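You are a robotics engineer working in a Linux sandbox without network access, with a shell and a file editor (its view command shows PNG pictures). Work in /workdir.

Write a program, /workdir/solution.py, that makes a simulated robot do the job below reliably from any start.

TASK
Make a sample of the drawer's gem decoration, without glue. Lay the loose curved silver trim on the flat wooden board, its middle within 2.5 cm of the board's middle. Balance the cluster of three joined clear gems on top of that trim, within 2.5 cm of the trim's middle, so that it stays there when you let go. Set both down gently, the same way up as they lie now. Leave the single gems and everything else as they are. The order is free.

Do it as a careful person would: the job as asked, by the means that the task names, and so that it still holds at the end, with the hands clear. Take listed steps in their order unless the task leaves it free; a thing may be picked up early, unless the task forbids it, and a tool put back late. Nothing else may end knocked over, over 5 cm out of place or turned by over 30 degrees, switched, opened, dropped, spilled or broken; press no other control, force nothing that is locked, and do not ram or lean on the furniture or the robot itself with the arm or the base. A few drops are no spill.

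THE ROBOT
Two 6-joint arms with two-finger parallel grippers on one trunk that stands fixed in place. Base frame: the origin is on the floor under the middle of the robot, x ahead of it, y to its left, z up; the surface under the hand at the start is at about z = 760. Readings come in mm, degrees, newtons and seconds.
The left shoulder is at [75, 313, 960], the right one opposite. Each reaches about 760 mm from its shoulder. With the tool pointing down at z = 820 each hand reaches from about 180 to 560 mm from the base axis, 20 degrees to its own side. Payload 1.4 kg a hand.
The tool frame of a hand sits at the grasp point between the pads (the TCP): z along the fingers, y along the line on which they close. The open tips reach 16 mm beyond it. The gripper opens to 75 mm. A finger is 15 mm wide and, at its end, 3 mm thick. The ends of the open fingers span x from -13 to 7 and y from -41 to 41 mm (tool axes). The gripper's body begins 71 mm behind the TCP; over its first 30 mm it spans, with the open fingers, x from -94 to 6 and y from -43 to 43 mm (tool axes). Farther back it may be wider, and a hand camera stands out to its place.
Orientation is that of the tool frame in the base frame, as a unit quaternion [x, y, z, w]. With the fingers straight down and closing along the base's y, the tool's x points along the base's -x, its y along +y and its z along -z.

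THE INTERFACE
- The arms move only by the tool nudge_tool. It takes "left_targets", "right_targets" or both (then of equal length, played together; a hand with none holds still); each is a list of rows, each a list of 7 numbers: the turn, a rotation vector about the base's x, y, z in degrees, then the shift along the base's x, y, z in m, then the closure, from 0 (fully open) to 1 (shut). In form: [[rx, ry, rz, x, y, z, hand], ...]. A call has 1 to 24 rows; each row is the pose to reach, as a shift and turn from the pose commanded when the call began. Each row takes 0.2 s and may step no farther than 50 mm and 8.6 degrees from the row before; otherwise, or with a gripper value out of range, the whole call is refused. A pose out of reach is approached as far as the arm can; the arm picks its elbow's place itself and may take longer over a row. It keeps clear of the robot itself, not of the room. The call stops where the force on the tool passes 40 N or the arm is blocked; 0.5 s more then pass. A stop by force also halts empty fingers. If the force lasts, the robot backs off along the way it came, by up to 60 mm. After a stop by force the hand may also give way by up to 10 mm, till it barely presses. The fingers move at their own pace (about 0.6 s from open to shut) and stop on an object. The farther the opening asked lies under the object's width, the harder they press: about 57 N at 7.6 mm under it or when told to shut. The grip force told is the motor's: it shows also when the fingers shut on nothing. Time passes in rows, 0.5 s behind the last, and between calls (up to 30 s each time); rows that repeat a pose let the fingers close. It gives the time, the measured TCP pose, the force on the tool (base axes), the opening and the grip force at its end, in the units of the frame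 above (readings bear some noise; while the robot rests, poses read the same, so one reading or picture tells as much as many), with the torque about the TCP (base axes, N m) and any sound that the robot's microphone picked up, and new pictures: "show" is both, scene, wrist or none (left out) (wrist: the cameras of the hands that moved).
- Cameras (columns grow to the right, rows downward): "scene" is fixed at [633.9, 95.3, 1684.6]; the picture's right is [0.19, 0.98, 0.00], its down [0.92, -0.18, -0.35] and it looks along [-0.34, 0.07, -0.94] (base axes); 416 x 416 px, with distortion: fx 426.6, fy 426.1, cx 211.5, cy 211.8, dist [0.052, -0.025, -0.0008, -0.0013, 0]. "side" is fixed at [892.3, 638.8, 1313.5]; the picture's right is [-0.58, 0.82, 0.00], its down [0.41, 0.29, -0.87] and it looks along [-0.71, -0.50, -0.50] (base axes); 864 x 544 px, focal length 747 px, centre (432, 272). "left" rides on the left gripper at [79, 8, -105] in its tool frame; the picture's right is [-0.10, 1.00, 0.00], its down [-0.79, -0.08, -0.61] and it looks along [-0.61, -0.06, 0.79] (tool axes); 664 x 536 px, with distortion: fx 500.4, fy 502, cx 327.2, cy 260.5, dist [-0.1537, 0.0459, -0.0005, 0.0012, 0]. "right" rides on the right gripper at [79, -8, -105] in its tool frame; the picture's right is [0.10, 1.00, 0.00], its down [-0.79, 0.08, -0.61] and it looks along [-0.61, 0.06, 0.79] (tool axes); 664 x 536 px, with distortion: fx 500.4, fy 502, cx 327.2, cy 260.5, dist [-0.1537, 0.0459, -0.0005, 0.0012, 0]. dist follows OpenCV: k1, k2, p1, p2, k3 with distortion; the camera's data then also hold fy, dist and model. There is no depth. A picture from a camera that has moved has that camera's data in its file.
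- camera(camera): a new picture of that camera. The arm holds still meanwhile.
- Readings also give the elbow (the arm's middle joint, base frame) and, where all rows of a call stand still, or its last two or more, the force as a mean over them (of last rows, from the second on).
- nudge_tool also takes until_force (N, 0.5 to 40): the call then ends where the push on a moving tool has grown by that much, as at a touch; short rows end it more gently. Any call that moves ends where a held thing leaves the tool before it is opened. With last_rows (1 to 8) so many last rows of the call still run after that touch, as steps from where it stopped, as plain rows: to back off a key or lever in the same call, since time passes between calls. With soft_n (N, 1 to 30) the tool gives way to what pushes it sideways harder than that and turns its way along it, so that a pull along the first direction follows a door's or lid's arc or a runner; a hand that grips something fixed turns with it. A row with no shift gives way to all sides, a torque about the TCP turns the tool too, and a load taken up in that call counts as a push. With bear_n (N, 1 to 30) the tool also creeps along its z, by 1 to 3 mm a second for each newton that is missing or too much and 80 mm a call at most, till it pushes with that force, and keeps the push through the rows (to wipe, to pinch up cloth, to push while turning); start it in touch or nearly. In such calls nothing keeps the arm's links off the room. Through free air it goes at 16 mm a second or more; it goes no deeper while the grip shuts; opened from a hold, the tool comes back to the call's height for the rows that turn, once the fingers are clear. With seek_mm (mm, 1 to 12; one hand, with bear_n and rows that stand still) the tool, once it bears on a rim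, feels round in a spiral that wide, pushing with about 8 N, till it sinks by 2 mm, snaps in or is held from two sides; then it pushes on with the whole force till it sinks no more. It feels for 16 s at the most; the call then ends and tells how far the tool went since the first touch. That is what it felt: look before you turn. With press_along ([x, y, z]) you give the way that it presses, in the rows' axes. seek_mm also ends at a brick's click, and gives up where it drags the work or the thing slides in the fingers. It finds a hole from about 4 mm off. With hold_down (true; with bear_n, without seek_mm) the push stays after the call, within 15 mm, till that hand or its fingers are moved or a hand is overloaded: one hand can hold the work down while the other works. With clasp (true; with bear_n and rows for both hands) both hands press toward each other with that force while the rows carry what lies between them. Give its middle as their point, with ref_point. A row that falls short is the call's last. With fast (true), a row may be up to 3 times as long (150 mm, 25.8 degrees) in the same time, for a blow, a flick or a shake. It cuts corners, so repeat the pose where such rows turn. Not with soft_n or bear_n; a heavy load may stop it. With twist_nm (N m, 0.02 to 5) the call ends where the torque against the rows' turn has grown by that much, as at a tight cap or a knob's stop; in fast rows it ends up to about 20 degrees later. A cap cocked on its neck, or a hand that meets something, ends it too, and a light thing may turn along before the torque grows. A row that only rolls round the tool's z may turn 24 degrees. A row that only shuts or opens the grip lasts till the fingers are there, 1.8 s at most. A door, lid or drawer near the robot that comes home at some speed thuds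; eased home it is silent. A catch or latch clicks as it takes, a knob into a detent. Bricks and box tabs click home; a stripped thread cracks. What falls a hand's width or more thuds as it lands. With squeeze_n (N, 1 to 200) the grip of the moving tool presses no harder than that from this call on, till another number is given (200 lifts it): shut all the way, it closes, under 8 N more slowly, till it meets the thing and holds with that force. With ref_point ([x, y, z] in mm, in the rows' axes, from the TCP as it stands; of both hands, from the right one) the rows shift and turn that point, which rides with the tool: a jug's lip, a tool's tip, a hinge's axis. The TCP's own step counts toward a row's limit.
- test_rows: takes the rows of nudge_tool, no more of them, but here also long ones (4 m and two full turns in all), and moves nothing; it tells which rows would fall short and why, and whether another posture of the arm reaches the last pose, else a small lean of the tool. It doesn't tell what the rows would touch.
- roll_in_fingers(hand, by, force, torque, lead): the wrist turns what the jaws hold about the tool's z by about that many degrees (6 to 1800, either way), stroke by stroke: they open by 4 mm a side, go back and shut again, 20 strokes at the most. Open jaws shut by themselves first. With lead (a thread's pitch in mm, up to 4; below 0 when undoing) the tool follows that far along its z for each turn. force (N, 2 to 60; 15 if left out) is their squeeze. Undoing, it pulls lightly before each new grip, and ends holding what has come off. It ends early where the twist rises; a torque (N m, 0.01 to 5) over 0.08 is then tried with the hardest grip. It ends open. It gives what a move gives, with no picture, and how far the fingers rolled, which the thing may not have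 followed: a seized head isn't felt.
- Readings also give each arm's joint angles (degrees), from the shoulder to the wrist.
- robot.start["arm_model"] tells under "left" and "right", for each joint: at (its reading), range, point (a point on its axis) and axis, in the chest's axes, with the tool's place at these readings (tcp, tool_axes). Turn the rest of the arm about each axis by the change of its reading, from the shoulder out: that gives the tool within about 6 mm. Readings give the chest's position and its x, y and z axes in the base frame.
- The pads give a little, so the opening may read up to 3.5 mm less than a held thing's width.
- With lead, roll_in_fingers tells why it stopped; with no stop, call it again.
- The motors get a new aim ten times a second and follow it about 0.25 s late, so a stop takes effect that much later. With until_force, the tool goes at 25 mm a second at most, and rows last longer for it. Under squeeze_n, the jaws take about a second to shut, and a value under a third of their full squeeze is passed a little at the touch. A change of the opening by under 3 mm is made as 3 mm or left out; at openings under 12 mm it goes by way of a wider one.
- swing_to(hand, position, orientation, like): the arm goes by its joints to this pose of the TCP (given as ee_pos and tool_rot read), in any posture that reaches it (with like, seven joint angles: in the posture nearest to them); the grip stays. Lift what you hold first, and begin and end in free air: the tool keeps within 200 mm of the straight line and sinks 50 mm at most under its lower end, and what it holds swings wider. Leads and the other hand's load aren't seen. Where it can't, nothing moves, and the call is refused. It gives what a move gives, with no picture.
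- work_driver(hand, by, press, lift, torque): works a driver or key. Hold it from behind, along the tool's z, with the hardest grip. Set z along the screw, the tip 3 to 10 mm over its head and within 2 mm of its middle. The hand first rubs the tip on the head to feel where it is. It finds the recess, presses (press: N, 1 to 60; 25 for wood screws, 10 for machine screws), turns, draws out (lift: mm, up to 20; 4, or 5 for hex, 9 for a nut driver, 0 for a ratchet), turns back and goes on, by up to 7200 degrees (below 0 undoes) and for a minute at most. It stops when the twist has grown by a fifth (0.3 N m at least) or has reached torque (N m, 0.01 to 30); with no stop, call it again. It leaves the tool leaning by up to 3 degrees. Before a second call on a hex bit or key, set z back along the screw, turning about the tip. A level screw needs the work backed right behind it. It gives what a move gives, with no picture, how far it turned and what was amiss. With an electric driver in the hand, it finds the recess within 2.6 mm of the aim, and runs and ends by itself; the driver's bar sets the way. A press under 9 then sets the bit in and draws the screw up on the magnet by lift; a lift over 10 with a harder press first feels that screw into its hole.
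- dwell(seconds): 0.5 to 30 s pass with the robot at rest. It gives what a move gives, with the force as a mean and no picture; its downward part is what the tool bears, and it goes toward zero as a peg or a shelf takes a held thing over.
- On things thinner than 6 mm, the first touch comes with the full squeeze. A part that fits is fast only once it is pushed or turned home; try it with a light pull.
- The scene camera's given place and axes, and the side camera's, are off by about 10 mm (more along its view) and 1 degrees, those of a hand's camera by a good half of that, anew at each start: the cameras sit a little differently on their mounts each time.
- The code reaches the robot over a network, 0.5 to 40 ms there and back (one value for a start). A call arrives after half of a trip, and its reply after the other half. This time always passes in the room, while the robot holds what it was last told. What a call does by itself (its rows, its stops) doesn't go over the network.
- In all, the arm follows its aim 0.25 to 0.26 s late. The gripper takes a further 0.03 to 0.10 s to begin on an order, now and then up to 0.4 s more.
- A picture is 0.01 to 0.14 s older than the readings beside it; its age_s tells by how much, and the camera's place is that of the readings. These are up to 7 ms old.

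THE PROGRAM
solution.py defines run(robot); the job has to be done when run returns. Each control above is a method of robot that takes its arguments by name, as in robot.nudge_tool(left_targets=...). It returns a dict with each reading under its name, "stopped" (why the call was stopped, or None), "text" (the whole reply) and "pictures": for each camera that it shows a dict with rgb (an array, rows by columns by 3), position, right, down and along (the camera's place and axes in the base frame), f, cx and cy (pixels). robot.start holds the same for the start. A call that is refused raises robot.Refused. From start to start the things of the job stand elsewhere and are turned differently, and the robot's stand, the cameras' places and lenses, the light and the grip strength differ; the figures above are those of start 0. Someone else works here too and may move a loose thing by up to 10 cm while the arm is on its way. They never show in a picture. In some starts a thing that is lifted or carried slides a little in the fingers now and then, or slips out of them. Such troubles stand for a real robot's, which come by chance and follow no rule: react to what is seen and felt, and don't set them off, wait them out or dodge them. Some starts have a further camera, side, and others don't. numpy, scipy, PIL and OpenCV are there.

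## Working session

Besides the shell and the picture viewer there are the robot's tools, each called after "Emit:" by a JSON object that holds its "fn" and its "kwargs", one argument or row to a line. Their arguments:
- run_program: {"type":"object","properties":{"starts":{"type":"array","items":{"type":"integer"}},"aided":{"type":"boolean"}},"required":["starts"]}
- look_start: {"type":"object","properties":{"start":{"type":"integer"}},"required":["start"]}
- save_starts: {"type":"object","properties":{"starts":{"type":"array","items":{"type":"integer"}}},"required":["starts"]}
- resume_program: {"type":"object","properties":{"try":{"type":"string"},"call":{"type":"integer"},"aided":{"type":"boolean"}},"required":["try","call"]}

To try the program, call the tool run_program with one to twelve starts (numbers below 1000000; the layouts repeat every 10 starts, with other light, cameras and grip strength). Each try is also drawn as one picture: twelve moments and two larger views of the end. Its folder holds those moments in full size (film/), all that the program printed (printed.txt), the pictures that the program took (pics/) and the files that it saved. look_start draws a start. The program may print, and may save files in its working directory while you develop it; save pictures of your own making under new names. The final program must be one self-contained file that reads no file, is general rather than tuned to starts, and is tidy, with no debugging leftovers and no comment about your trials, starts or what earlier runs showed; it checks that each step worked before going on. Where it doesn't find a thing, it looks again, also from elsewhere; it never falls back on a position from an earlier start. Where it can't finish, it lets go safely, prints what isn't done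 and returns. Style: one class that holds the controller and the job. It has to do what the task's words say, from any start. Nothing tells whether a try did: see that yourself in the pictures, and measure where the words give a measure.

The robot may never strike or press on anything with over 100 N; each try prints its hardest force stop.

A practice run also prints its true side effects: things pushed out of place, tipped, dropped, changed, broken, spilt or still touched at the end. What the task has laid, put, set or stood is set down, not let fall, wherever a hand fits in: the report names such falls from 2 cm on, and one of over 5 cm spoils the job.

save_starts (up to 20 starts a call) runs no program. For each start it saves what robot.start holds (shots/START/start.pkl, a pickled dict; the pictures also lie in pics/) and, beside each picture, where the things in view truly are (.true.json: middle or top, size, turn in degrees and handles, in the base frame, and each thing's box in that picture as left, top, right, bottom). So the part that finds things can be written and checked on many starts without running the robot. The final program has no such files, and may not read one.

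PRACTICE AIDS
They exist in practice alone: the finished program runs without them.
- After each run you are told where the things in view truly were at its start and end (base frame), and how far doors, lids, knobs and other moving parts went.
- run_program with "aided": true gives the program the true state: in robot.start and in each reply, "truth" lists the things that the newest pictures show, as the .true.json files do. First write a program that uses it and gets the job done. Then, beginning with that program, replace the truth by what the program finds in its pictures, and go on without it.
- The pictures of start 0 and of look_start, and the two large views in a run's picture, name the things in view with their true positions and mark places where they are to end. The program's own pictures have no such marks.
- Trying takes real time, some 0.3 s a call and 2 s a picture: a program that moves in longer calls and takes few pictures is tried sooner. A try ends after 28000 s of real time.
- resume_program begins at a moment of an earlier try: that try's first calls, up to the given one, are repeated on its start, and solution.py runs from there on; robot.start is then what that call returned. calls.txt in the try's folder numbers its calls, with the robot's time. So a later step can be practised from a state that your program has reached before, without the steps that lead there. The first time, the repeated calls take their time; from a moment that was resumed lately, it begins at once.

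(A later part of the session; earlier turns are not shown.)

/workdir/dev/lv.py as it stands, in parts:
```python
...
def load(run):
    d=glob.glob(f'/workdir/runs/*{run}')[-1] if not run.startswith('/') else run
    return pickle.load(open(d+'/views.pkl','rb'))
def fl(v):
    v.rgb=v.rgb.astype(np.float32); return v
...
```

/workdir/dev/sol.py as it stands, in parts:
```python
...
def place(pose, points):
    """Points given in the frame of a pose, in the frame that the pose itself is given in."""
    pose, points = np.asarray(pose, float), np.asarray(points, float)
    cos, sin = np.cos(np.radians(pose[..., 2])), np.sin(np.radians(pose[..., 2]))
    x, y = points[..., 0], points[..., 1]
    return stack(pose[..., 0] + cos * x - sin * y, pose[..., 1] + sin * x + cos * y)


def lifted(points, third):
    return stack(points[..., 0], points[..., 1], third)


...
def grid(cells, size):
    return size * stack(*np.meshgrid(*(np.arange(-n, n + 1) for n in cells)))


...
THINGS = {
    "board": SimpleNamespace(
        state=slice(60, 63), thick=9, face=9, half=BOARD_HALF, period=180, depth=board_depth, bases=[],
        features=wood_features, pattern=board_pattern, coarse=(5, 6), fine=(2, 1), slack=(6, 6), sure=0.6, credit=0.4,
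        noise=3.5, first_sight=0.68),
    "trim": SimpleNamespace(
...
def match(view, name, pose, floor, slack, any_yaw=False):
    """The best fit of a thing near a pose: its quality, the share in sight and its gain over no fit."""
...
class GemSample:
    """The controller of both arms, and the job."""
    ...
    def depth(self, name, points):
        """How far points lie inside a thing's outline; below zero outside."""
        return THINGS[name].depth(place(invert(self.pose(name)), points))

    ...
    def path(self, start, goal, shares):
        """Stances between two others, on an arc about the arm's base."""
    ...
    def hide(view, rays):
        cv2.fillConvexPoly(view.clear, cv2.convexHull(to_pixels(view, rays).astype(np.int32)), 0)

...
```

```bash
cd /workdir && sed -n 680,1010p dev/sol.py
```

```text
        return along is not None

    def viewpoint(self, arm, name, distance, heading=None, lean=-10):
        """The stance nearest to these wishes that shows the thing between the fingers, and its cost."""
        target = lifted(self.pose(name), self.top(name))
        if heading is None:
            heading = self.bearing(arm, target)
        turns, leans, stretch = (a.ravel() for a in np.meshgrid(np.arange(-75, 76, 15), np.arange(-20, 26, 5), [1, 1.3, 1.6]))
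        stances = stack(*target, heading + turns, leans, 0)
        sight = arm.camera_pos - PINCH + distance * stretch[:, None] * (arm.camera_rot @ [0, -0.13, 1])
        stances[:, :3] -= apply(tool_pose(stances)[1], sight)
        costs = self.strain(arm, stances) + (turns / 20) ** 2 + ((leans - lean) / 15) ** 2 + 12 * (stretch - 1)
        costs[stances[:, 2] < TRAVEL_Z] = np.inf
        if np.isinf(costs.min()):
            return arm.ready, np.inf
        return stances[costs.argmin()], costs.min()

    @staticmethod
    def bearing(arm, point):
        return np.angle((point[:2] - arm.points[0, :2]) @ [1, 1j], deg=True)

    def survey(self):
        """Look over the table from one place after another, till all three things have been seen."""
        for _ in OUTLOOKS:
            missing = [name for name in THINGS if name not in self.floors]
            if not missing:
                return
            outlook = next(self.outlooks)
            self.use(self.arms[int(outlook[1] < 0)])
            self.move(outlook)
            view = self.look()
            for name in missing:
                self.locate(view, name, share=THINGS[name].first_sight)
        if len(self.floors) < len(THINGS):
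            raise LookupError("not found: " + ", ".join(name for name in THINGS if name not in self.floors))

    def inspect(self, name):
        """Look at a thing anew, from other sides and at last all over the table if it is not there."""
        arm = min(self.arms, key=lambda arm: self.viewpoint(arm, name, 260)[1] + 4 * (arm is not self.arm))
        self.use(arm)
        for distance, swing in ((260, 0), (330, 40), (330, -40), (400, 0)):
            self.move(self.viewpoint(arm, name, distance, self.bearing(arm, self.pose(name)) + swing)[0])
            view = self.look()
            for base in THINGS[name].bases:
                self.locate(view, base, share=0.7)
            if self.locate(view, name, share=0.9):
                return
        del self.floors[name]
        self.survey()

    def calibrate(self):
        """Look at the board with the wrist turned several ways, to learn the errors of the arm.

        The views count by the board's outline at first, and then by its edges, loosely and at last in full.
        """
        arm, views = self.arm, []
        for swing, lean in ((-70, 10), (-30, -10), (0, 20), (35, -5), (70, 15)):
            self.move(self.viewpoint(arm, "board", arm.range, self.bearing(arm, self.pose("board")) + swing, lean)[0])
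            view = self.look()
            if self.locate(view, "board"):
                views.append(view)
        self.learn_mount(view, noise=0.5)
        loose = self.covariance.copy()
        for noise in (3, 2, 0.27):
            agreeing = 0
            if noise > 1:
                self.covariance = loose.copy()
            for view in views:
                self.loosen(np.inf)
                view.pos, view.rot = true_camera(view, self.state[arm.state])
                marks = board_marks(view, match(view, "board", self.pose("board"), TABLE, (12, 12)).pose)
                agreeing += len(marks) > 4 and self.learn_marks(view, "board", TABLE, marks, noise)
        arm.calibrated = agreeing >= 3
        if not arm.calibrated:
            self.covariance, arm.range = loose, arm.range + 25
            raise self.lost("board")
        self.unsure.update(name for name in THINGS if self.lies_on(name, "board"))

    # Planning.

    def strain(self, arm, stances):
        """The cost of stances: a stretched arm, a hand near the tall things or near the robot."""
        pos, rot, angles, miss = self.readings_for(arm, stances)
        corners = pos[..., None, :] + HAND_CORNERS @ back(rot)
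        cost = np.maximum(50 - angles[..., 2], 0) ** 2 / 100 + np.maximum(corners[..., 0].max(-1) - FREE_X, 0) / 8
        return np.where((miss < 1) & (angles[..., 2] > 26) & (pos[..., 0] > 190), cost, np.inf)

    @staticmethod
    def grip_stances(name, poses, floor, grasps, leans):
        hands = compose(poses, grasps)
        z = floor + THINGS[name].grip + 2 * np.cos(np.radians(leans)) + 5 * np.sin(np.radians(leans))
        return stack(hands[..., 0], hands[..., 1], z, hands[..., 2], leans, 0)

    def grip_costs(self, arm, name, poses, floor, grasps, leans):
        """The cost of having the thing in hand at these poses, with room for the fingers."""
        stances = self.grip_stances(name, poses, floor, grasps, leans)
        costs = self.strain(arm, stances) + self.strain(arm, raised(stances, 30)) / 4
        sides = np.outer((-1, 1), (THINGS[name].span / 2, THINGS[name].opening / 2 + 4)).ravel()
        fingers = place(stances[..., None, [0, 1, 3]], [(x, y) for x in (-6, 6, 22) for y in sides])
        for other in THINGS:
            if other != name and self.top(other) > floor + THINGS[name].grip + 2:
                costs = costs + np.maximum(self.depth(other, fingers).max(-1) + 4, 0) ** 2 / 4
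        return costs

    def seat_costs(self, arm, name, grasps, leans):
        """The thing's possible poses on its base, and their costs; the hand is best in line with the base."""
        base = THINGS[name].bases[-1]
        pose, seat = self.pose(base), THINGS[name].seat
        yaws = pose[2] + np.arange(0, 360, 15)
        seats = lifted(place(lifted(pose, yaws if name == "trim" else pose[2]), seat), yaws)
        askew = np.sin(np.radians(yaws + grasps[..., 2] - pose[2])) ** 2
        return seats, self.grip_costs(arm, name, seats, self.top(base), grasps, leans) + 6 * askew

    def free_spots(self, name):
        """Poses on the table, no nearer to its edge than the things lie, with room all round."""
        corners = np.array([(-1, -1), (-1, 1), (1, -1), (1, 1)])
        edge = min(place(self.pose(other), corners * THINGS[other].half)[:, 0].min() for other in THINGS)
        spots = lifted(grid((4, 5), 30).reshape(-1, 2) + [410, 0], self.pose(name)[2])
        outlines = place(spots[:, None], grid((2, 1), 1).reshape(-1, 2) * THINGS[name].half / [2, 1])
        free = outlines[..., 0].min(1) > edge
        for other in THINGS.keys() - {name}:
            free &= self.depth(other, outlines).max(1) < -25
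        return spots[free]

    def plan(self, name):
        """The arm, grasp and lean to take a thing with, and a spot where to hand it over, if need be."""
        thing = THINGS[name]
        grasps, (leans, lean_costs) = thing.grasps[:, None, None], np.array([*thing.leans.items()], float).T[..., None]
        awkward = lean_costs + (np.linalg.norm(grasps[..., :2], axis=-1) / 20) ** 2
        picks, puts, options = {}, {}, []
        for arm in self.arms:
            bother = awkward + 0.5 * (arm is not self.arm) + (not arm.calibrated)
            picks[arm.side] = self.grip_costs(arm, name, self.pose(name), self.floors[name], grasps, leans) + bother
            puts[arm.side] = self.seat_costs(arm, name, grasps, leans)[1].min(-1, keepdims=True)
            options.append((picks[arm.side] + puts[arm.side], arm, [None]))
        spots = self.free_spots(name)
        if min(costs.min() for costs, _, _ in options) > 8 and len(spots):
            stops = {arm.side: self.grip_costs(arm, name, spots, TABLE, grasps, leans) for arm in self.arms}
            for arm, other in (self.arms, self.arms[::-1]):
                onward = (stops[other.side] + puts[other.side] + awkward).min((0, 1))
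                options.append((picks[arm.side] + stops[arm.side] + onward + 5, arm, spots))
        costs, arm, spots = min(options, key=lambda option: option[0].min())
        if np.isinf(costs.min()):
            raise LookupError(f"the {name} or its place is out of reach")
        grasp, lean, spot = np.unravel_index(costs.argmin(), costs.shape)
        return SimpleNamespace(name=name, arm=arm, grasp=thing.grasps[grasp], lean=leans[lean, 0], spot=spots[spot])

    # Handling.

    def shift_of(self, name, earlier):
        """How far a thing's outline is now believed to lie from an earlier pose."""
        off = self.pose(name) - earlier
        return np.hypot(*off[:2]) + abs(np.radians(wrap(off[2], THINGS[name].period))) * THINGS[name].half[0]

    def holds(self):
        return abs(self.width() - THINGS[self.held.name].span) < 7

    def pick(self, plan):
        """Take the thing up; it tells whether it did, or found that it needs another plan."""
        name, thing = plan.name, THINGS[plan.name]

        def grip():
            return self.grip_stances(name, self.pose(name), self.floors[name], plan.grasp, plan.lean)

        for close in (False, True):
            earlier = self.pose(name)
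            if close:
                self.arm.opening = thing.opening
                self.move(raised(grip(), self.top(name) + 22 - grip()[2]), (4, 6))
            else:
                self.move(self.viewpoint(self.arm, name, 230, grip()[3])[0])
            if not self.locate(self.look(), name, share=0.8 if name == 'cluster' else 0.3 if close else 0.6):
                raise self.lost(name)
            if self.shift_of(name, earlier) > (12 if close else 25) or np.isinf(self.strain(self.arm, grip())):
                return False
        self.unsure.update(other for other in THINGS if other == name or self.lies_on(other, name))
        if thing.grip or self.lies_on(name, "trim"):
            self.move(raised(grip(), 10), (3, 5))
            self.move(grip(), (2.5, 2))
        else:
            self.touch_down(grip())
        self.set_fingers(0, squeeze_n=thing.squeeze)
        self.held = plan
        plan.origin = self.stance()
        plan.height = plan.origin[2] - self.floors[name]
        if not self.holds():
            raise RuntimeError(f"the fingers have not shut on the {name}")
        return True

    def look_past_load(self):
        """Check how the held thing lies in the fingers, and give the view with that thing left out."""
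        view, held, thing = self.look(), self.held, THINGS[self.held.name]
        if not self.holds():
            raise RuntimeError(f"the {held.name} has left the fingers")
        hand, floor = self.stance()[[0, 1, 3]], self.stance()[2] - held.height
        if held.name == "cluster":
            fit = match(view, held.name, compose(hand, invert(held.grasp)), floor, (5, 5))
            if fit.quality > thing.sure and fit.share > 0.4:
                held.grasp = compose(invert(fit.pose), hand)
        points = grid((25, 12), 3).reshape(-1, 2)
        outline = place(compose(hand, invert(held.grasp)), points[thing.depth(points) > -4])
        self.hide(view, (lifted(outline, floor + np.array([[0], [thing.thick]])).reshape(-1, 3) - view.pos) @ view.rot)
        return view

    def carry(self, goal):
        """Carry the held thing to above a stance, never much higher than what it passes over."""
        low = max(self.top("board"), self.floors[self.held.name]) + self.held.height + 14
        high = max(low, goal[2] + 15)
        self.rise(low)
        way = self.path(self.stance(), goal, np.linspace(0, 1, 100))
        if high > low + 5:
            for room, z in ((62, low), (38, high)):
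                stop = way[np.argmax(self.depth("trim", way) > -room)]
                self.move(raised(stop, z - stop[2]), (8, 6))
            self.look_past_load()
        self.move(raised(goal, high - goal[2]), (4, 6))

    def put(self):
        """Set the held thing down on its base, or on the spot for handing it over."""
        held, base = self.held, THINGS[self.held.name].bases[-1]

        def goal():
            pose, floor = held.spot, TABLE
            if pose is None:
                seats, costs = self.seat_costs(self.arm, held.name, held.grasp, held.lean)
                if np.isinf(costs.min()):
                    raise RuntimeError(f"the {base} has moved out of this arm's reach")
                turns = wrap(seats[:, 2] + held.grasp[2] - self.stance()[3])
                pose, floor = seats[(costs + abs(turns) / 150).argmin()], self.top(base)
            hand = compose(pose, held.grasp)
            return np.r_[hand[:2], floor + held.height, hand[2], held.lean, 0]

        self.carry(goal())
        if held.spot is None and not self.locate(self.look_past_load(), base, share=0.2, anywhere=False):
            raise self.lost(base)
        self.touch_down(goal())
        self.unload()
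        self.let_go()

    def let_go(self):
        """Open the fingers and leave upward; the thing is believed to lie where the hand had it."""
        held, self.held = self.held, None
        pose = compose(self.stance()[[0, 1, 3]], invert(held.grasp))
        self.believe(held.name, pose, self.floor_under(held.name, pose))
        self.unsure.add(held.name)
        self.set_fingers(OPEN)
        self.rise(TRAVEL_Z)

    def carry_back(self):
        held = self.held
        self.rise(max(self.top("board"), self.floor_under(held.name, self.stance())) + held.height + 14)
        self.move(raised(held.origin, self.stance()[2] - held.origin[2]), (6, 8))

    def set_down_here(self):
        clearance = self.stance()[2] - self.held.height - TABLE
        self.touch_down(raised(self.stance(), -clearance), clearance)
        self.unload()

    def recover(self):
        """After a trouble, put back what is still held and lift the hand clear."""
        for step in (self.carry_back, self.set_down_here):
            if self.held and self.holds():
                try:
                    step()
                except (RuntimeError, self.robot.Refused) as trouble:
                    print(f"While putting the {self.held.name} back: {trouble}.")
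        if self.held:
            self.let_go()
        elif self.arm:
            self.rise(TRAVEL_Z)
            self.arm.opening = OPEN

    # The job.

    def seated(self, name):
        base = THINGS[name].bases[-1]
        upper, lower = (place(self.pose(other), TRIM_MIDDLE * (other == "trim")) for other in (name, base))
        return name not in self.unsure and self.lies_on(name, base) and np.linalg.norm(upper - lower) < TOLERANCE

    def transfer(self, name):
        """Go one step toward having a thing in its place."""
        plan = self.plan(name)
        self.use(plan.arm)
        if not plan.arm.calibrated:
            self.calibrate()
        elif self.pick(plan):
            self.put()
        else:
            self.recover()

    def work(self):
        """Look at what has been handled or missed, and take up the next step that is not done."""
        for _ in range(24):
            try:
                self.survey()
                for name in THINGS:
                    if name in self.unsure:
                        self.inspect(name)
                        self.unsure.remove(name)
                left = [name for name in ("trim", "cluster") if not self.seated(name)]
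                if not left:
                    return
                self.transfer(left[0])
            except (RuntimeError, self.robot.Refused) as trouble:
                print(f"Trouble: {trouble}; looking again.")
                self.recover()

    def run(self):
        try:
            self.work()
        except (LookupError, RuntimeError, self.robot.Refused) as trouble:
            print(f"Giving up: {trouble}.")
        try:
            self.recover()
            if self.arm:
                self.move(self.arm.ready)
        except (RuntimeError, self.robot.Refused) as trouble:
            print(f"The hand could not be drawn back: {trouble}.")
        for name in ("trim", "cluster"):
            base = THINGS[name].bases[-1]
            print(f"Done: the {name} lies on the {base}." if self.seated(name) else f"Not done: the {name} is not in its place on the {base}.")


def run(robot):
    GemSample(robot).run()
```

```bash
cd /workdir && cat dev/debug.py dev/fake.py dev/lv.py dev/tr2.sh; cat dev/tdet.py dev/rep.py
```

```text
# ---------------- dev wrapper ----------------
import pickle as _pk, time as _tm, sys as _sys
np.set_printoptions(precision=1, suppress=True, linewidth=200)
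_LOG=[]; _V=[]; _f=open('trace.txt','w'); _T={}
def _p(*a): print(*a,file=_f,flush=True)
def _wrap(name,fmt):
    orig=getattr(GemSample,name)
    def w(self,*a,**k):
        t0=_tm.process_time()
        try: r=orig(self,*a,**k)
        except Exception as e:
            _p('  !!',name,repr(e)[:200]); raise
        s=fmt(self,r,a,k)
        if s: _p(s,'[%.1fs]'%(_tm.process_time()-t0) if _tm.process_time()-t0>1 else '')
        return r
    setattr(GemSample,name,w)
def _truth(name):
    t=_T.get(dict(board='trial board',trim='silver trim',cluster='gem cluster')[name])
    if not t: return ''
    p=np.array([*t['centre'][:2],t['yaw']],float)
    p=dict(board=p,trim=compose(p+[0,0,90],(0,-7,0)),cluster=compose(p+[0,0,180],(0,-2.9,0)))[name]
    return p,t['centre'][2],t.get('tilt')
_n=[0]
def _send(s,r,a,k):
    _n[0]+=1
    for t in s.reply.get('truth') or []: _T[t['name']]=t
    side=s.arm.side
    return f"  c{_n[0]} t={s.reply['clock']} {side[0]} rows={len(a[0])} d={np.array(a[0][-1][3:])*1000} st={s.stance()} w={s.width()} g={s.reply[side+'_gripper_force']} F={s.reply[side+'_ft_force']} q3={s.reading(side)[0][2]}"+(' REACH' if 'out of reach' in s.reply['text'] else '')+(' SOUND '+str(s.reply.get('sound')) if 'sound' in s.reply['text'] else '')
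_wrap('send',_send)
def _look(s,r,a,k):
    _V.append(dict(view=SimpleNamespace(**{**vars(r),'rgb':r.rgb.astype('uint8'),'clear':r.clear.copy(),'arm':SimpleNamespace(**{**vars(r.arm),'pictures':None})}),state=s.state.copy(),floors=dict(s.floors),truth={n:_truth(n) for n in THINGS},stance=s.stance(),width=s.width(),held=s.held and (s.held.name,s.held.grasp,s.held.height),call=_n[0]))
    return f'LOOK {len(_V)-1}'
_wrap('look',_look)
def _loc(s,r,a,k):
    n=a[1]; t=_truth(n); e=''
    if t and n in s.floors:
        d=s.pose(n)-t[0]; d[2]=wrap(d[2],THINGS[n].period); e=f'err={d} z={t[1]} tilt={t[2]}'
        b=_truth('board')
        if n!='board' and b and 'board' in s.floors:
            bp=s.pose('board'); bt=b[0].copy(); bt[2]=bp[2]+wrap(bt[2]-bp[2],180)
            d=compose(invert(t[0]),compose(bt,compose(invert(bp),s.pose(n)))); d[2]=wrap(d[2],THINGS[n].period); e+=f' REL={d}'
    return f' locate {n} {r} pose={s.pose(n)} floor={s.floors.get(n)} {e}'
_wrap('locate',_loc)
_wrap('learn_marks',lambda s,r,a,k: f'   learn {a[1]} n={len(a[3])} noise={a[4]:.1f} unmoved={r}')
_wrap('learn_mount',lambda s,r,a,k: f'   mount unmoved={r}')
_wrap('believe',lambda s,r,a,k: f'   believe {a[0]}')
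_wrap('locate_on_trim',lambda s,r,a,k: f'   on trim {r}')
_wrap('plan',lambda s,r,a,k: f'PLAN {r.name} {r.arm.side} grasp={r.grasp} lean={r.lean} spot={r.spot}')
_wrap('touch_down',lambda s,r,a,k: f' touched goal={a[0]} off={s.stance()-a[0]}')
_wrap('move',lambda s,r,a,k: f' moved goal={a[0]} off={s.stance()-a[0]}')
_wrap('pick',lambda s,r,a,k: f'PICKED {r} w={s.width()}')
_wrap('put',lambda s,r,a,k: 'PUT')
_wrap('look_past_load',lambda s,r,a,k: f' inhand grasp={s.held.grasp} truth={_truth(s.held.name)} stance={s.stance()}')
_wrap('calibrate',lambda s,r,a,k: f'CALIBRATED {s.state[s.arm.state][:24]}')
_m=match
def match(view,name,pose,floor,slack,any_yaw=False):
    r=_m(view,name,pose,floor,slack,any_yaw); _p(f'     match {name} {"any" if any_yaw else "fine"} fl={floor:.0f} -> {r.pose} q={r.quality:.2f} share={r.share:.2f}'); return r
def run(robot):
    for t in robot.start.get('truth') or []: _T[t['name']]=t
    g=GemSample(robot)
    try: g.run()
    finally: _pk.dump(_V,open('views.pkl','wb')); _p('cpu',_tm.process_time())

# ---------------- faked troubles (dev only) ----------------
_LAY={346:0,294:1,403:2,375:3,491:4,283:5,382:6,290:7,367:8,333:9}
_SCEN={0:'trim_belief',7:'board_belief',6:'drop_cluster_table',9:'drop_trim',8:'cluster_off',5:'trim_off',2:'drop_cluster_board'}
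_done=set()
def _sc():
    if 'lay' not in _T: _T['lay']=_LAY.get(int(_T['trial board']['centre'][0]))
    return _SCEN.get(_T['lay'])
def _once(tag):
    if _sc()==tag and tag not in _done:
        _done.add(tag); _p('  !! FAKE',tag); print('FAKE',tag); return True
_put=GemSample.put
def put(self):
    h=self.held
    if h.name=='cluster' and h.spot is None and _once('trim_belief'): self.state[63:65]+=[40,-50]
    if h.name=='trim' and _once('board_belief'): self.state[60:62]+=[70,30]
    if h.name=='trim' and _once('trim_off'):
        THINGS['trim'].seat=(30,-16)
        try: return _put(self)
        finally: THINGS['trim'].seat=(0,-6)
    if h.name=='cluster' and h.spot is None and _once('cluster_off'):
        THINGS['cluster'].seat=(30,4)
        try: return _put(self)
        finally: THINGS['cluster'].seat=(0,1)
    return _put(self)
GemSample.put=put
_carry=GemSample.carry
def carry(self,goal):
    h=self.held
    def drop(share,z):
        self.rise(z); way=self.path(self.stance(),goal,np.array([share]))[0]; self.move(raised(way,z-way[2]),(8,6))
        self.set_fingers(50); raise RuntimeError('faked slip')
    if h.name=='trim' and _once('drop_trim'): drop(.62,783+h.height)
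    if h.name=='cluster' and _once('drop_cluster_table'): drop(.5,783+h.height)
    if h.name=='cluster' and _once('drop_cluster_board'): drop(.72,808+h.height)
    return _carry(self,goal)
GemSample.carry=carry
import sys,pickle,numpy as np,cv2
sys.path.insert(0,'/workdir/dev')
from sol import *
import glob
def load(run):
    d=glob.glob(f'/workdir/runs/*{run}')[-1] if not run.startswith('/') else run
    return pickle.load(open(d+'/views.pkl','rb'))
def fl(v):
    v.rgb=v.rgb.astype(np.float32); return v
def sheet(V,idx,name='/tmp/s.png',cols=3,scale=1.0,mask=False):
    ims=[]
    for i in idx:
        im=V[i]['view'].rgb.astype(np.uint8).copy()
        if mask: im[V[i]['view'].clear==0]//=2
        cv2.putText(im,str(i),(5,25),0,0.8,(255,0,0),2)
        ims.append(cv2.resize(im,None,fx=scale,fy=scale,interpolation=cv2.INTER_AREA))
    while len(ims)%cols: ims.append(0*ims[0])
    cv2.imwrite(name,np.vstack([np.hstack(ims[i:i+cols]) for i in range(0,len(ims),cols)])[...,::-1])
if __name__=='__main__':
    V=load(sys.argv[1]); sheet(V,[int(a) for a in sys.argv[2].split(',')],cols=int(sys.argv[3]) if len(sys.argv)>3 else 3,scale=float(sys.argv[4]) if len(sys.argv)>4 else 1)
#!/bin/bash
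# tr2.sh RUN : very compact trace (no calibration looks)
grep -v '^  c\|match\| moved\|learn\|mount\|believe\|CALIB' /workdir/runs/*$1/trace.txt | grep -v "locate board" | sed 's/\[[0-9.]*s\]//; s/ z=.*tilt=[0-9]*//; s/floor=/f=/; s/ err=\[[^]]*\]//; s/  */ /g; s/\[ /[/g; s/^ locate//; s/truth=(array(//; s/ stance=.*//; s/touched goal=.* off/touched off/' | awk '/^LOOK/{l=$2;n=1;next} /^(PLAN|PICK|PUT| touched| !!)/{printf "\n%s",$0;next} {if(n){printf "\nL%s",l;n=0}; printf " |%s",$0}' | cut -c1-${2:-200}; echo
import sys; sys.path.insert(0,'dev')
from det import load
import sol,pickle,time
from sol import *
cv2.setNumThreads(1)
V=load(); name=sys.argv[1]; out=[]
for v in V[::int(sys.argv[2])]:
    v.focal,v.centre,v.dist=np.float32(v.focal),np.float32(v.centre),np.float32(v.dist); v.rgb=v.rgb.astype(np.float32)
    t=v.truth[name]; per=THINGS[name].period
    t0=time.time(); r=match(v,name,np.array([410.,30,0]),760,(220,320),True); f=match(v,name,r.pose,760,THINGS[name].slack); dt=time.time()-t0
    e=compose(invert(t),f.pose); e[2]=wrap(e[2],per); tv=match(v,name,t,760,(3,3))
    out.append((v.tag,f.pose,f.quality,f.share,r.quality,e,tv.quality,tv.share,np.linalg.norm(np.r_[t[:2],770]-v.pos),dt)); v.rgb=None
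pickle.dump(out,open(f'dev/res_{name}.pkl','wb'))
import pickle,sys,numpy as np
np.set_printoptions(precision=2,suppress=True,linewidth=170)
for name in sys.argv[1:]:
    R=pickle.load(open(f'dev/res_{name}.pkl','rb'))
    hit=[r for r in R if np.hypot(*r[5][:2])<20]; miss=[r for r in R if np.hypot(*r[5][:2])>=20]
    print(name,'time',np.mean([r[-1] for r in R]),'hits',len(hit),'miss',len(miss))
    h=[r for r in hit if r[3]>.85]
    print(' hit(vis>.85)',len(h),'score pct',np.percentile([r[2] for r in h],[0,5,25,50,95]),'coarse',np.percentile([r[4] for r in h],[0,5,25,50,95]),'err mean',np.mean([r[5] for r in h],0),'sd',np.std([r[5] for r in h],0))
    print(' low hits',[(r[0],round(r[2],2),round(r[3],2),round(r[8])) for r in sorted(h,key=lambda r:r[2])[:6]])
    print(' big err',[(r[0],r[5].round(0).tolist(),round(r[2],2),round(r[3],2),round(r[8])) for r in hit if (np.hypot(*r[5][:2])>6 or abs(r[5][2])>6) and r[3]>.6])
    print(' false',[(r[0],r[1].round(0).tolist(),round(r[2],2),round(r[3],2),round(r[4],2)) for r in sorted([m for m in miss if m[3]>.5],key=lambda r:-r[2])[:7]])
    print(' false part',[(r[0],r[1].round(0).tolist(),round(r[2],2),round(r[3],2),round(r[4],2)) for r in sorted([m for m in miss if .2<m[3]<=.5],key=lambda r:-r[2])[:7]])
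    print(' missed visible',[(r[0],round(r[6],2),round(r[7],2),round(r[8])) for r in miss if r[7]>.8])
```

```bash
cd /workdir && cp dev/sol.py solution.py && python dev/lv.py 015_start52 17,18,19,20,21,22 3 0.8 && grep -n "LOOK 17" -A60 runs/015_start52/trace.txt | grep -v "^[0-9]*-  c" | cut -c1-170 | head -70
```

```text
272:LOOK 17 
273-   on trim False 
274-     match cluster fine fl=760 -> [452.4   4.5 -24.9] q=0.58 share=1.00
275-     match cluster any fl=760 -> [451.9   4.   90. ] q=0.49 share=1.00
276-     match cluster fine fl=760 -> [452.4   4.5  96. ] q=0.58 share=1.00
277-   learn cluster n=3 noise=0.7 unmoved=True 
278- locate cluster True pose=[452.    3.3 -24.2] floor=760.0 err=[12.2 -0.1 -1.2] z=763.0 tilt=0 REL=[-0.8 -0.6 -1.4] [1.2s]
280- moved goal=[454.1   0.4 769.  215.8   0.    0. ] off=[  -0.     0.2   -0.3 -360.     0.2   -0.2] 
287- touched goal=[454.1   0.4 762.  215.8   0.    0. ] off=[  -0.2    0.8    1.  -360.1    0.     0.2] 
289-PICKED True w=35.6 [3.3s]
290-  !! FAKE drop_cluster_board
295- moved goal=[430.3 122.8 810.8 -44.6   0.1  -0.4] off=[ 0.6  0.2  1.1 -0.  -0.4  0.6] 
297-  !! put RuntimeError('faked slip')
298-   believe cluster 
302- moved goal=[390.8 142.9 885.5 -26.1  -5.    0. ] off=[ 2.8 -0.8  1.1 -0.4  0.3  0.5] 
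304-LOOK 18 
305-     match board fine fl=760 -> [415.9 164.3  -4.8] q=0.94 share=0.65
306-     match board any fl=760 -> [418.9 164.5 174. ] q=1.01 share=0.65
307-     match board fine fl=760 -> [417.  164.7 175. ] q=0.94 share=0.65
308- locate board False pose=[413.9 164.5  -5.8] floor=760.0 err=[10.9  0.5  0.2] z=764.0 tilt=0 
309-     match trim fine fl=769 -> [415.8 159.1  -4.9] q=0.80 share=0.84
310-     match trim any fl=769 -> [404.1 161.3 352. ] q=0.61 share=0.80
311-     match trim fine fl=769 -> [415.9 159.  355. ] q=0.80 share=0.85
312-   learn trim n=3 noise=1.0 unmoved=True 
313- locate trim True pose=[415.  158.8  -5.4] floor=769.0 err=[10.7  0.7  0.6] z=781.0 tilt=0 REL=[-0.3  0.2  0.4] [5.0s]
314-   on trim False 
315-     match cluster fine fl=769 -> [ 425.8  119.5 -288.8] q=0.37 share=1.00
316-     match cluster any fl=769 -> [474. 150.  15.] q=0.39 share=0.97
317-     match cluster fine fl=769 -> [474.5 150.1  17. ] q=0.42 share=0.97
318-     match cluster fine fl=793 -> [460.9 152.3  17. ] q=0.40 share=0.95
319- locate cluster False pose=[ 428.   120.  -284.8] floor=769.0 err=[11.9 -0.7 -3.8] z=772.0 tilt=0 REL=[-0.3  1.5 -4. ] [2.1s]
321- moved goal=[354.9 109.8 949.3  13.9  -5.    0. ] off=[2.1 2.1 0.8 0.3 0.7 0.2] 
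323-LOOK 19 
324-     match board fine fl=760 -> [414.  164.5  -5.8] q=0.96 share=0.98
325-     match board any fl=760 -> [414.  164.5 174. ] q=1.04 share=0.97
326-     match board fine fl=760 -> [414.  164.5 174. ] q=0.96 share=0.98
327-   learn board n=8 noise=0.3 unmoved=True 
328- locate board True pose=[414.  164.5  -5.8] floor=760.0 err=[11.   0.5  0.2] z=764.0 tilt=0 
329-     match trim fine fl=769 -> [415.  158.8  -5.4] q=0.80 share=1.00
330-     match trim any fl=769 -> [415.  158.8 352. ] q=0.60 share=1.00
331-     match trim fine fl=769 -> [415.  158.8 354. ] q=0.80 share=1.00
332-   learn trim n=3 noise=1.0 unmoved=True 
```

View /tmp/s.png

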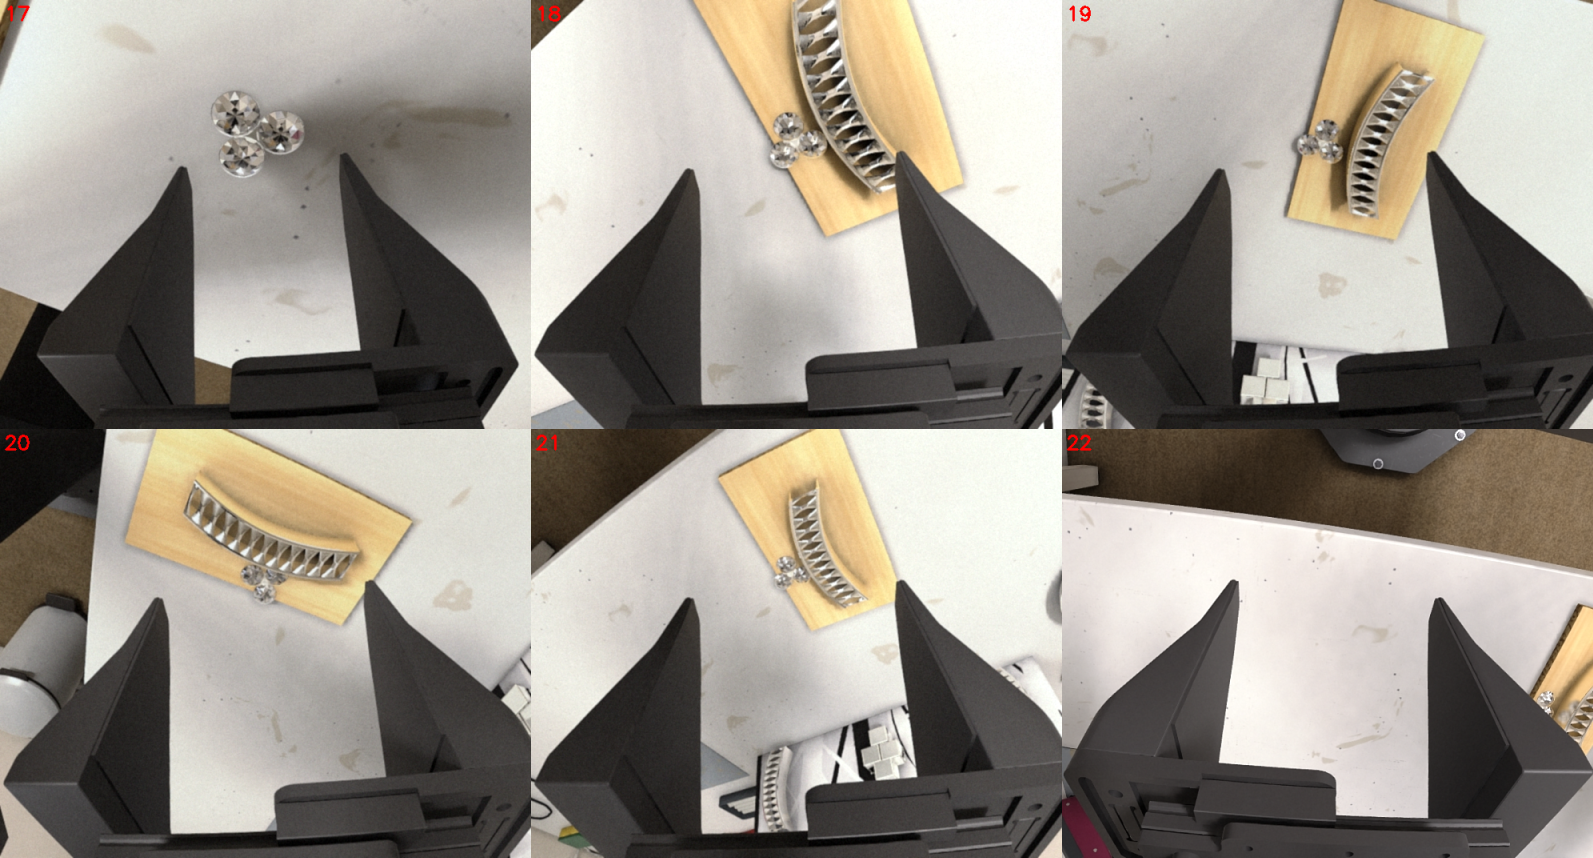

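```bash
cd /workdir && for f in runs/01[345]_*/trace.txt; do awk -v f=$f '/on trim/{o=$3} /locate cluster/{ if ($0 ~ /floor=793/) print f, o, $3}' $f; done | awk '{print $2,$3}' | sort | uniq -c
cat > dev/a11.py <<'EOF'
import sys; sys.path.insert(0,'dev')
from lv import *
import sol
np.set_printoptions(precision=1,suppress=True)
V=load('015_start52')
def without(view,name,pose,floor,margin):
    view=SimpleNamespace(**{**vars(view),'clear':view.clear.copy()})
    thing=THINGS[name]
    points=grid((50,20),1.5).reshape(-1,2); points=points[thing.depth(points)>-margin]
    for part in np.array_split(points[points[:,0].argsort()],6):
        GemSample.hide(view,(lifted(place(pose,part),floor+np.array([[0],[thing.thick]])).reshape(-1,3)-view.pos)@view.rot)
    return view
for i in range(18,len(V)):
    d=V[i]; v=fl(d['view']); s=V[min(i+1,len(V)-1)]['state']
    if i>26: break
    tr=match(v,'trim',s[63:66],769,(14,8))
    if tr.share<.5: continue
    for m in (None,0,2,4):
        w=v if m is None else without(v,'trim',tr.pose,769,m)
        r=match(w,'cluster',np.r_[s[66:68],0],769,(130,130),True); f=match(w,'cluster',r.pose,769,(5,5)); g=match(w,'cluster',np.array([427,120,72.]),769,(5.5,7))
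        print(i,m,'any',r.pose,round(r.quality,2),'fine',f.pose,round(f.quality,2),round(f.share,2),'inplace',g.pose,round(g.quality,2),round(g.share,2))
EOF
python dev/a11.py
```

```text
      3 False False
     29 True True
18 None any [474. 150.  15.] 0.38 fine [474.8 150.7  17. ] 0.42 0.97 inplace [426.4 119.7  72. ] 0.37 1.0
18 0 any [426. 120.  75.] 0.39 fine [426.4 121.5  79. ] 0.43 1.0 inplace [426.5 121.7  80. ] 0.43 1.0
18 2 any [426. 120.  75.] 0.42 fine [426.2 121.   77. ] 0.46 0.98 inplace [426.  120.3  74. ] 0.46 1.0
18 4 any [426. 120.  75.] 0.44 fine [426. 120.  71.] 0.47 0.98 inplace [426.  120.3  72. ] 0.47 0.97
19 None any [542.  12.  75.] -0.0 fine [546.6  11.8  71. ] -0.0 0.1 inplace [425.4 118.4  76. ] 0.37 1.0
19 0 any [470. 146.  15.] 0.43 fine [471.3 146.9   9. ] 0.43 0.63 inplace [425.6 118.9  78. ] 0.4 1.0
19 2 any [472. 146.   0.] 0.41 fine [471.5 146.5   6. ] 0.43 0.58 inplace [425.6 118.9  78. ] 0.42 1.0
19 4 any [472. 146.   0.] 0.44 fine [472.  147.5   8. ] 0.45 0.49 inplace [425.6 118.9  78. ] 0.43 1.0
20 None any [428. 122.  75.] 0.35 fine [428. 122.  77.] 0.4 1.0 inplace [427.6 121.9  76. ] 0.4 1.0
20 0 any [428. 122.  75.] 0.56 fine [428. 122.  77.] 0.6 0.86 inplace [427.6 121.9  76. ] 0.6 0.87
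20 2 any [428. 122.  75.] 0.57 fine [428. 122.  77.] 0.62 0.78 inplace [427.6 121.9  76. ] 0.62 0.78
20 4 any [428. 122.  75.] 0.58 fine [427.8 121.5  77. ] 0.62 0.73 inplace [428.1 121.7  76. ] 0.62 0.73
21 None any [426. 120.  75.] 0.34 fine [426.2 121.   77. ] 0.38 1.0 inplace [426.2 120.8  78. ] 0.38 1.0
21 0 any [426. 122.  75.] 0.44 fine [426.3 121.4  77. ] 0.48 0.94 inplace [426.4 121.3  76. ] 0.48 0.95
21 2 any [426. 122.  75.] 0.47 fine [426.3 121.4  77. ] 0.51 0.91 inplace [426.4 121.3  76. ] 0.51 0.91
21 4 any [426. 122.  75.] 0.48 fine [426.3 121.4  77. ] 0.53 0.87 inplace [426.4 121.3  76. ] 0.53 0.87
23 None any [554.  62.  15.] -0.0 fine [560.  59.  11.] -0.0 0.1 inplace [425.4 121.6  78. ] 0.34 1.0
23 0 any [426. 122.  75.] 0.35 fine [425.5 122.1  79. ] 0.39 1.0 inplace [425.7 122.5  78. ] 0.39 1.0
23 2 any [426. 122.  75.] 0.37 fine [425.6 122.6  77. ] 0.41 1.0 inplace [425.7 122.5  78. ] 0.41 1.0
23 4 any [426. 122.  75.] 0.39 fine [425.6 122.6  77. ] 0.43 0.99 inplace [425.7 122.5  78. ] 0.43 0.99
26 None any [540.  94.  75.] -0.0 fine [544.   89.8  83. ] -0.0 0.1 inplace [426.9 117.9  68. ] 0.36 1.0
26 0 any [470. 148.  15.] 0.35 fine [470.5 148.1   7. ] 0.34 0.61 inplace [427.5 121.4  80. ] 0.37 1.0
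26 2 any [472. 148.   0.] 0.36 fine [467. 149.   8.] 0.34 0.49 inplace [427.5 121.4  80. ] 0.39 1.0
26 4 any [426. 120.  75.] 0.35 fine [427.3 121.2  79. ] 0.4 0.99 inplace [427.5 121.4  78. ] 0.4 0.99
```

```bash
cd /workdir && for f in runs/01[345]_*/trace.txt; do awk -v f=$f '/^LOOK/{l=$2} /on trim/{o=$3} /locate cluster/{ if ($0 ~ /floor=793/ && o=="False") print f, l, $0}' $f; done | cut -c1-200; dev/tr2.sh 015_start60 230 | head -40; dev/tr2.sh 015_start59 230 | head -40
```

```text
runs/013_start46/trace.txt 18  locate cluster False pose=[ 385.9  130.8 -360.2] floor=793.0 err=[0.  3.7 2.8] z=796.0 tilt=0 REL=[0.2 2.5 2.2] 
runs/013_start46/trace.txt 19  locate cluster False pose=[ 385.9  130.8 -360.2] floor=793.0 err=[0.  3.7 2.8] z=796.0 tilt=0 REL=[-0.1  2.8  2.1] [1.3s]
runs/014_start53/trace.txt 30  locate cluster False pose=[382.4 278.   88.4] floor=793.0 err=[-6.3  0.4  1.4] z=796.0 tilt=0 REL=[ 8.6 -2.3  1. ] [1.5s]

L0 | trim False pose=[0. 0. 0.] f=None  | on trim False  | cluster True pose=[382.4 -96.6 -43. ] f=760.0 REL=[-0.7 4.5 1. ] 
L1 | trim True pose=[504.2 129.4 -1. ] f=760.0 REL=[-6.6 -22.5 -2. ] 
PLAN trim left grasp=[0. 0. 0.] lean=5.0 spot=None 
PLAN trim left grasp=[0. 0. 0.] lean=5.0 spot=None 
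L7 | trim True pose=[520.2 147. 1.2] f=760.0 REL=[2.4 -0.7 -0.1] 
L8 | trim True pose=[520.5 146.7 1.2] f=760.0 REL=[2.6 -0.9 -0.1] 
PICKED True w=27.6 
L9 | inhand grasp=[0. 0. 0.] [350.7, 66.8, 72. ]), 797.0, 5)
 touched off=[0.4 -0.8 -2. -0.1 -0.3 0. ] 
PUT 
L10 | trim True pose=[352.3 67.9 72. ] f=769.0 REL=[-0.6 0. -1.1] 
PLAN cluster left grasp=[3. -1.8 240. ] lean=0.0 spot=None 
L11 | on trim False  | cluster True pose=[387.2 -106.1 -43. ] f=760.0 REL=[-0.5 -1.7 0.8] 
L12 | on trim False  | cluster True pose=[388. -105.2 -44.2] f=760.0 REL=[-0.5 -0.3 -0.4] 
 touched off=[-0.6 2. -0.6 -359.9 0.3 -0.2] 
PICKED True w=35.6 
 !! FAKE trim_belief
L13 | inhand grasp=[3. -1.4 238. ] [384.6, -72.6, 332. ]), 809.0, 2)
L14 | inhand grasp=[3.1 -1.6 242. ] [388.7, 12.2, 13. ]), 814.0, 0) | trim False pose=[392.4 18.3 72.1] f=769.0 REL=[-36.9 -52.7 -1.1] 
 !! put RuntimeError('the trim is not where it was seen')
 touched off=[-0.3 0.7 0.1 -0.1 -0. -0.1] 
L15 | trim False pose=[392.4 18.3 72.1] f=769.0 REL=[-36.9 -52.7 -1.1] 
L16 | trim True pose=[352.3 69.1 73. ] f=769.0 REL=[0.2 0.4 -0.2] 
L17 | trim False pose=[352.3 69.1 73. ] f=769.0 REL=[0.2 0.4 -0.2]  | on trim False  | cluster True pose=[383.2 -103.9 -402.6] f=760.0 REL=[-2. -2.5 0.3] 
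PLAN cluster left grasp=[3. -1.8 240. ] lean=0.0 spot=None 
 !! move RuntimeError('the hand does not get to where it is sent')
 !! pick RuntimeError('the hand does not get to where it is sent')
PLAN cluster left grasp=[3. -1.8 240. ] lean=0.0 spot=None 
L18 | on trim False  | cluster True pose=[384.3 -104.8 -402.6] f=760.0 REL=[-0.7 -2.5 0.2] 
L19 | on trim False  | cluster True pose=[385.3 -104.5 -402.8] f=760.0 REL=[-0.2 -1.7 -0. ] 
 touched off=[-0. -0.9 -0.2 -0.2 0. 0.1] 
PICKED True w=35.6 
L20 | inhand grasp=[3.6 -1.1 242. ] [367.5, -0.9, 351. ]), 812.0, 0)
L21 | inhand grasp=[3.6 -1.1 242. ] [348.7, 64.2, 13. ]), 813.0, 1) | trim True pose=[352.8 69. 73.1] f=769.0 REL=[0.1 0.1 -0.2] 
 touched off=[1. -0.4 -1.1 -719.5 0.1 0.1] 
PUT 
L22 | trim True pose=[352.8 68.8 73.1] f=769.0 REL=[-0.3 0.1 -0.2]  | on trim True  | cluster True pose=[349.3 68.7 -346.4] f=793.0 REL=[-2.8 0.2 -3.7]  |cpu 95.95199509


L0 | trim False pose=[0. 0. 0.] f=None  | on trim False  | cluster True pose=[440.2 -117.3 34. ] f=760.0 REL=[-1.7 -13.4 -2. ] 
L1 | trim True pose=[547.2 99.6 1. ] f=760.0 REL=[27.3 10.7 5. ] 
PLAN trim left grasp=[0. 0. 0.] lean=20.0 spot=None 
PLAN trim left grasp=[0. 0. 0.] lean=10.0 spot=None 
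L7 | trim True pose=[512.6 112.6 0.1] f=760.0 REL=[2.8 -1.2 -0.3] 
L8 | trim True pose=[512.6 112.6 0.1] f=760.0 REL=[2.8 -1.2 -0.3] 
PICKED True w=27.2 
 !! FAKE drop_trim
 !! put RuntimeError('faked slip')
L9 | trim True pose=[406.9 61.9 -55. ] f=760.0 REL=[14.8 1.7 3.7] 
PLAN trim left grasp=[0. 0. 0.] lean=0.0 spot=None 
L10 | trim True pose=[399.4 68.8 -58. ] f=760.0 REL=[5. -1.1 0.7] 
L11 | trim True pose=[399.7 67.7 -58. ] f=760.0 REL=[6.1 -1.4 0.7] 
PICKED True w=26.8 
L12 | inhand grasp=[0. 0. 0.] [331.2, 74.6, 257. ]), 807.0, 7)
 !! touch_down RuntimeError('there is nothing to touch where it was seen')
 !! put RuntimeError('there is nothing to touch where it was seen')
 touched off=[-0.6 1. 0.9 -0. -0. -0. ] 
L13 | trim True pose=[404.5 61.8 -62. ] f=760.0 REL=[10.6 4.9 3.7] 
PLAN trim left grasp=[0. 0. 0.] lean=0.0 spot=None 
L14 | trim True pose=[397.5 69.3 -65. ] f=760.0 REL=[0.9 1.6 0.7] 
L15 | trim True pose=[398.2 67.7 -65. ] f=760.0 REL=[2.6 1.6 0.7] 
PICKED True w=26.4 
L16 | inhand grasp=[0. 0. 0.] [329.2, 71.8, 255. ]), 806.0, 5)
 touched off=[1.3 -0.4 -2.3 -360. 0.3 0.5] 
PUT 
L17 | trim True pose=[318.3 66.2 -103.8] f=769.0 REL=[0.6 -0.8 0.6] 
PLAN cluster right grasp=[0. 3.5 0. ] lean=0.0 spot=None 
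L23 | trim True pose=[328.5 64.8 -104.8] f=769.0 REL=[-0. -0.8 0.2] 
PLAN cluster right grasp=[0. 3.5 0. ] lean=0.0 spot=None 
L24 | on trim False  | cluster True pose=[468. -102.2 38.5] f=760.0 REL=[1.4 -1.5 -1.5] 
L25 | on trim False  | cluster True pose=[467.4 -101. 39.7] f=760.0 REL=[0.2 -2.2 -0.4] 
 touched off=[-1.1 -0.5 -0.6 -0.2 -0. 0.1] 
PICKED True w=35.6 
L26 | inhand grasp=[-2.7 2.8 4. ] [375.6, 30.4, 303. ]), 807.0, 0)
L27 | inhand grasp=[-2.7 2.8 4. ] [331.9, 72. , 313. ]), 814.0, 1) | trim True pose=[328.6 64.9 -104.7] f=769.0 REL=[-0.1 -0.9 0.2] 
 touched off=[0.5 0.5 -1.8 0.1 0.6 -0.3] 
PUT 
L28 | trim True pose=[328.7 65. -105. ] f=769.0 REL=[-0.3 -0.7 -0.1]  | on trim True  | cluster True pose=[327.9 63.9 77.5] f=793.0 REL=[-0.3 -1.4 0.4]  |cpu 125.400986525
```

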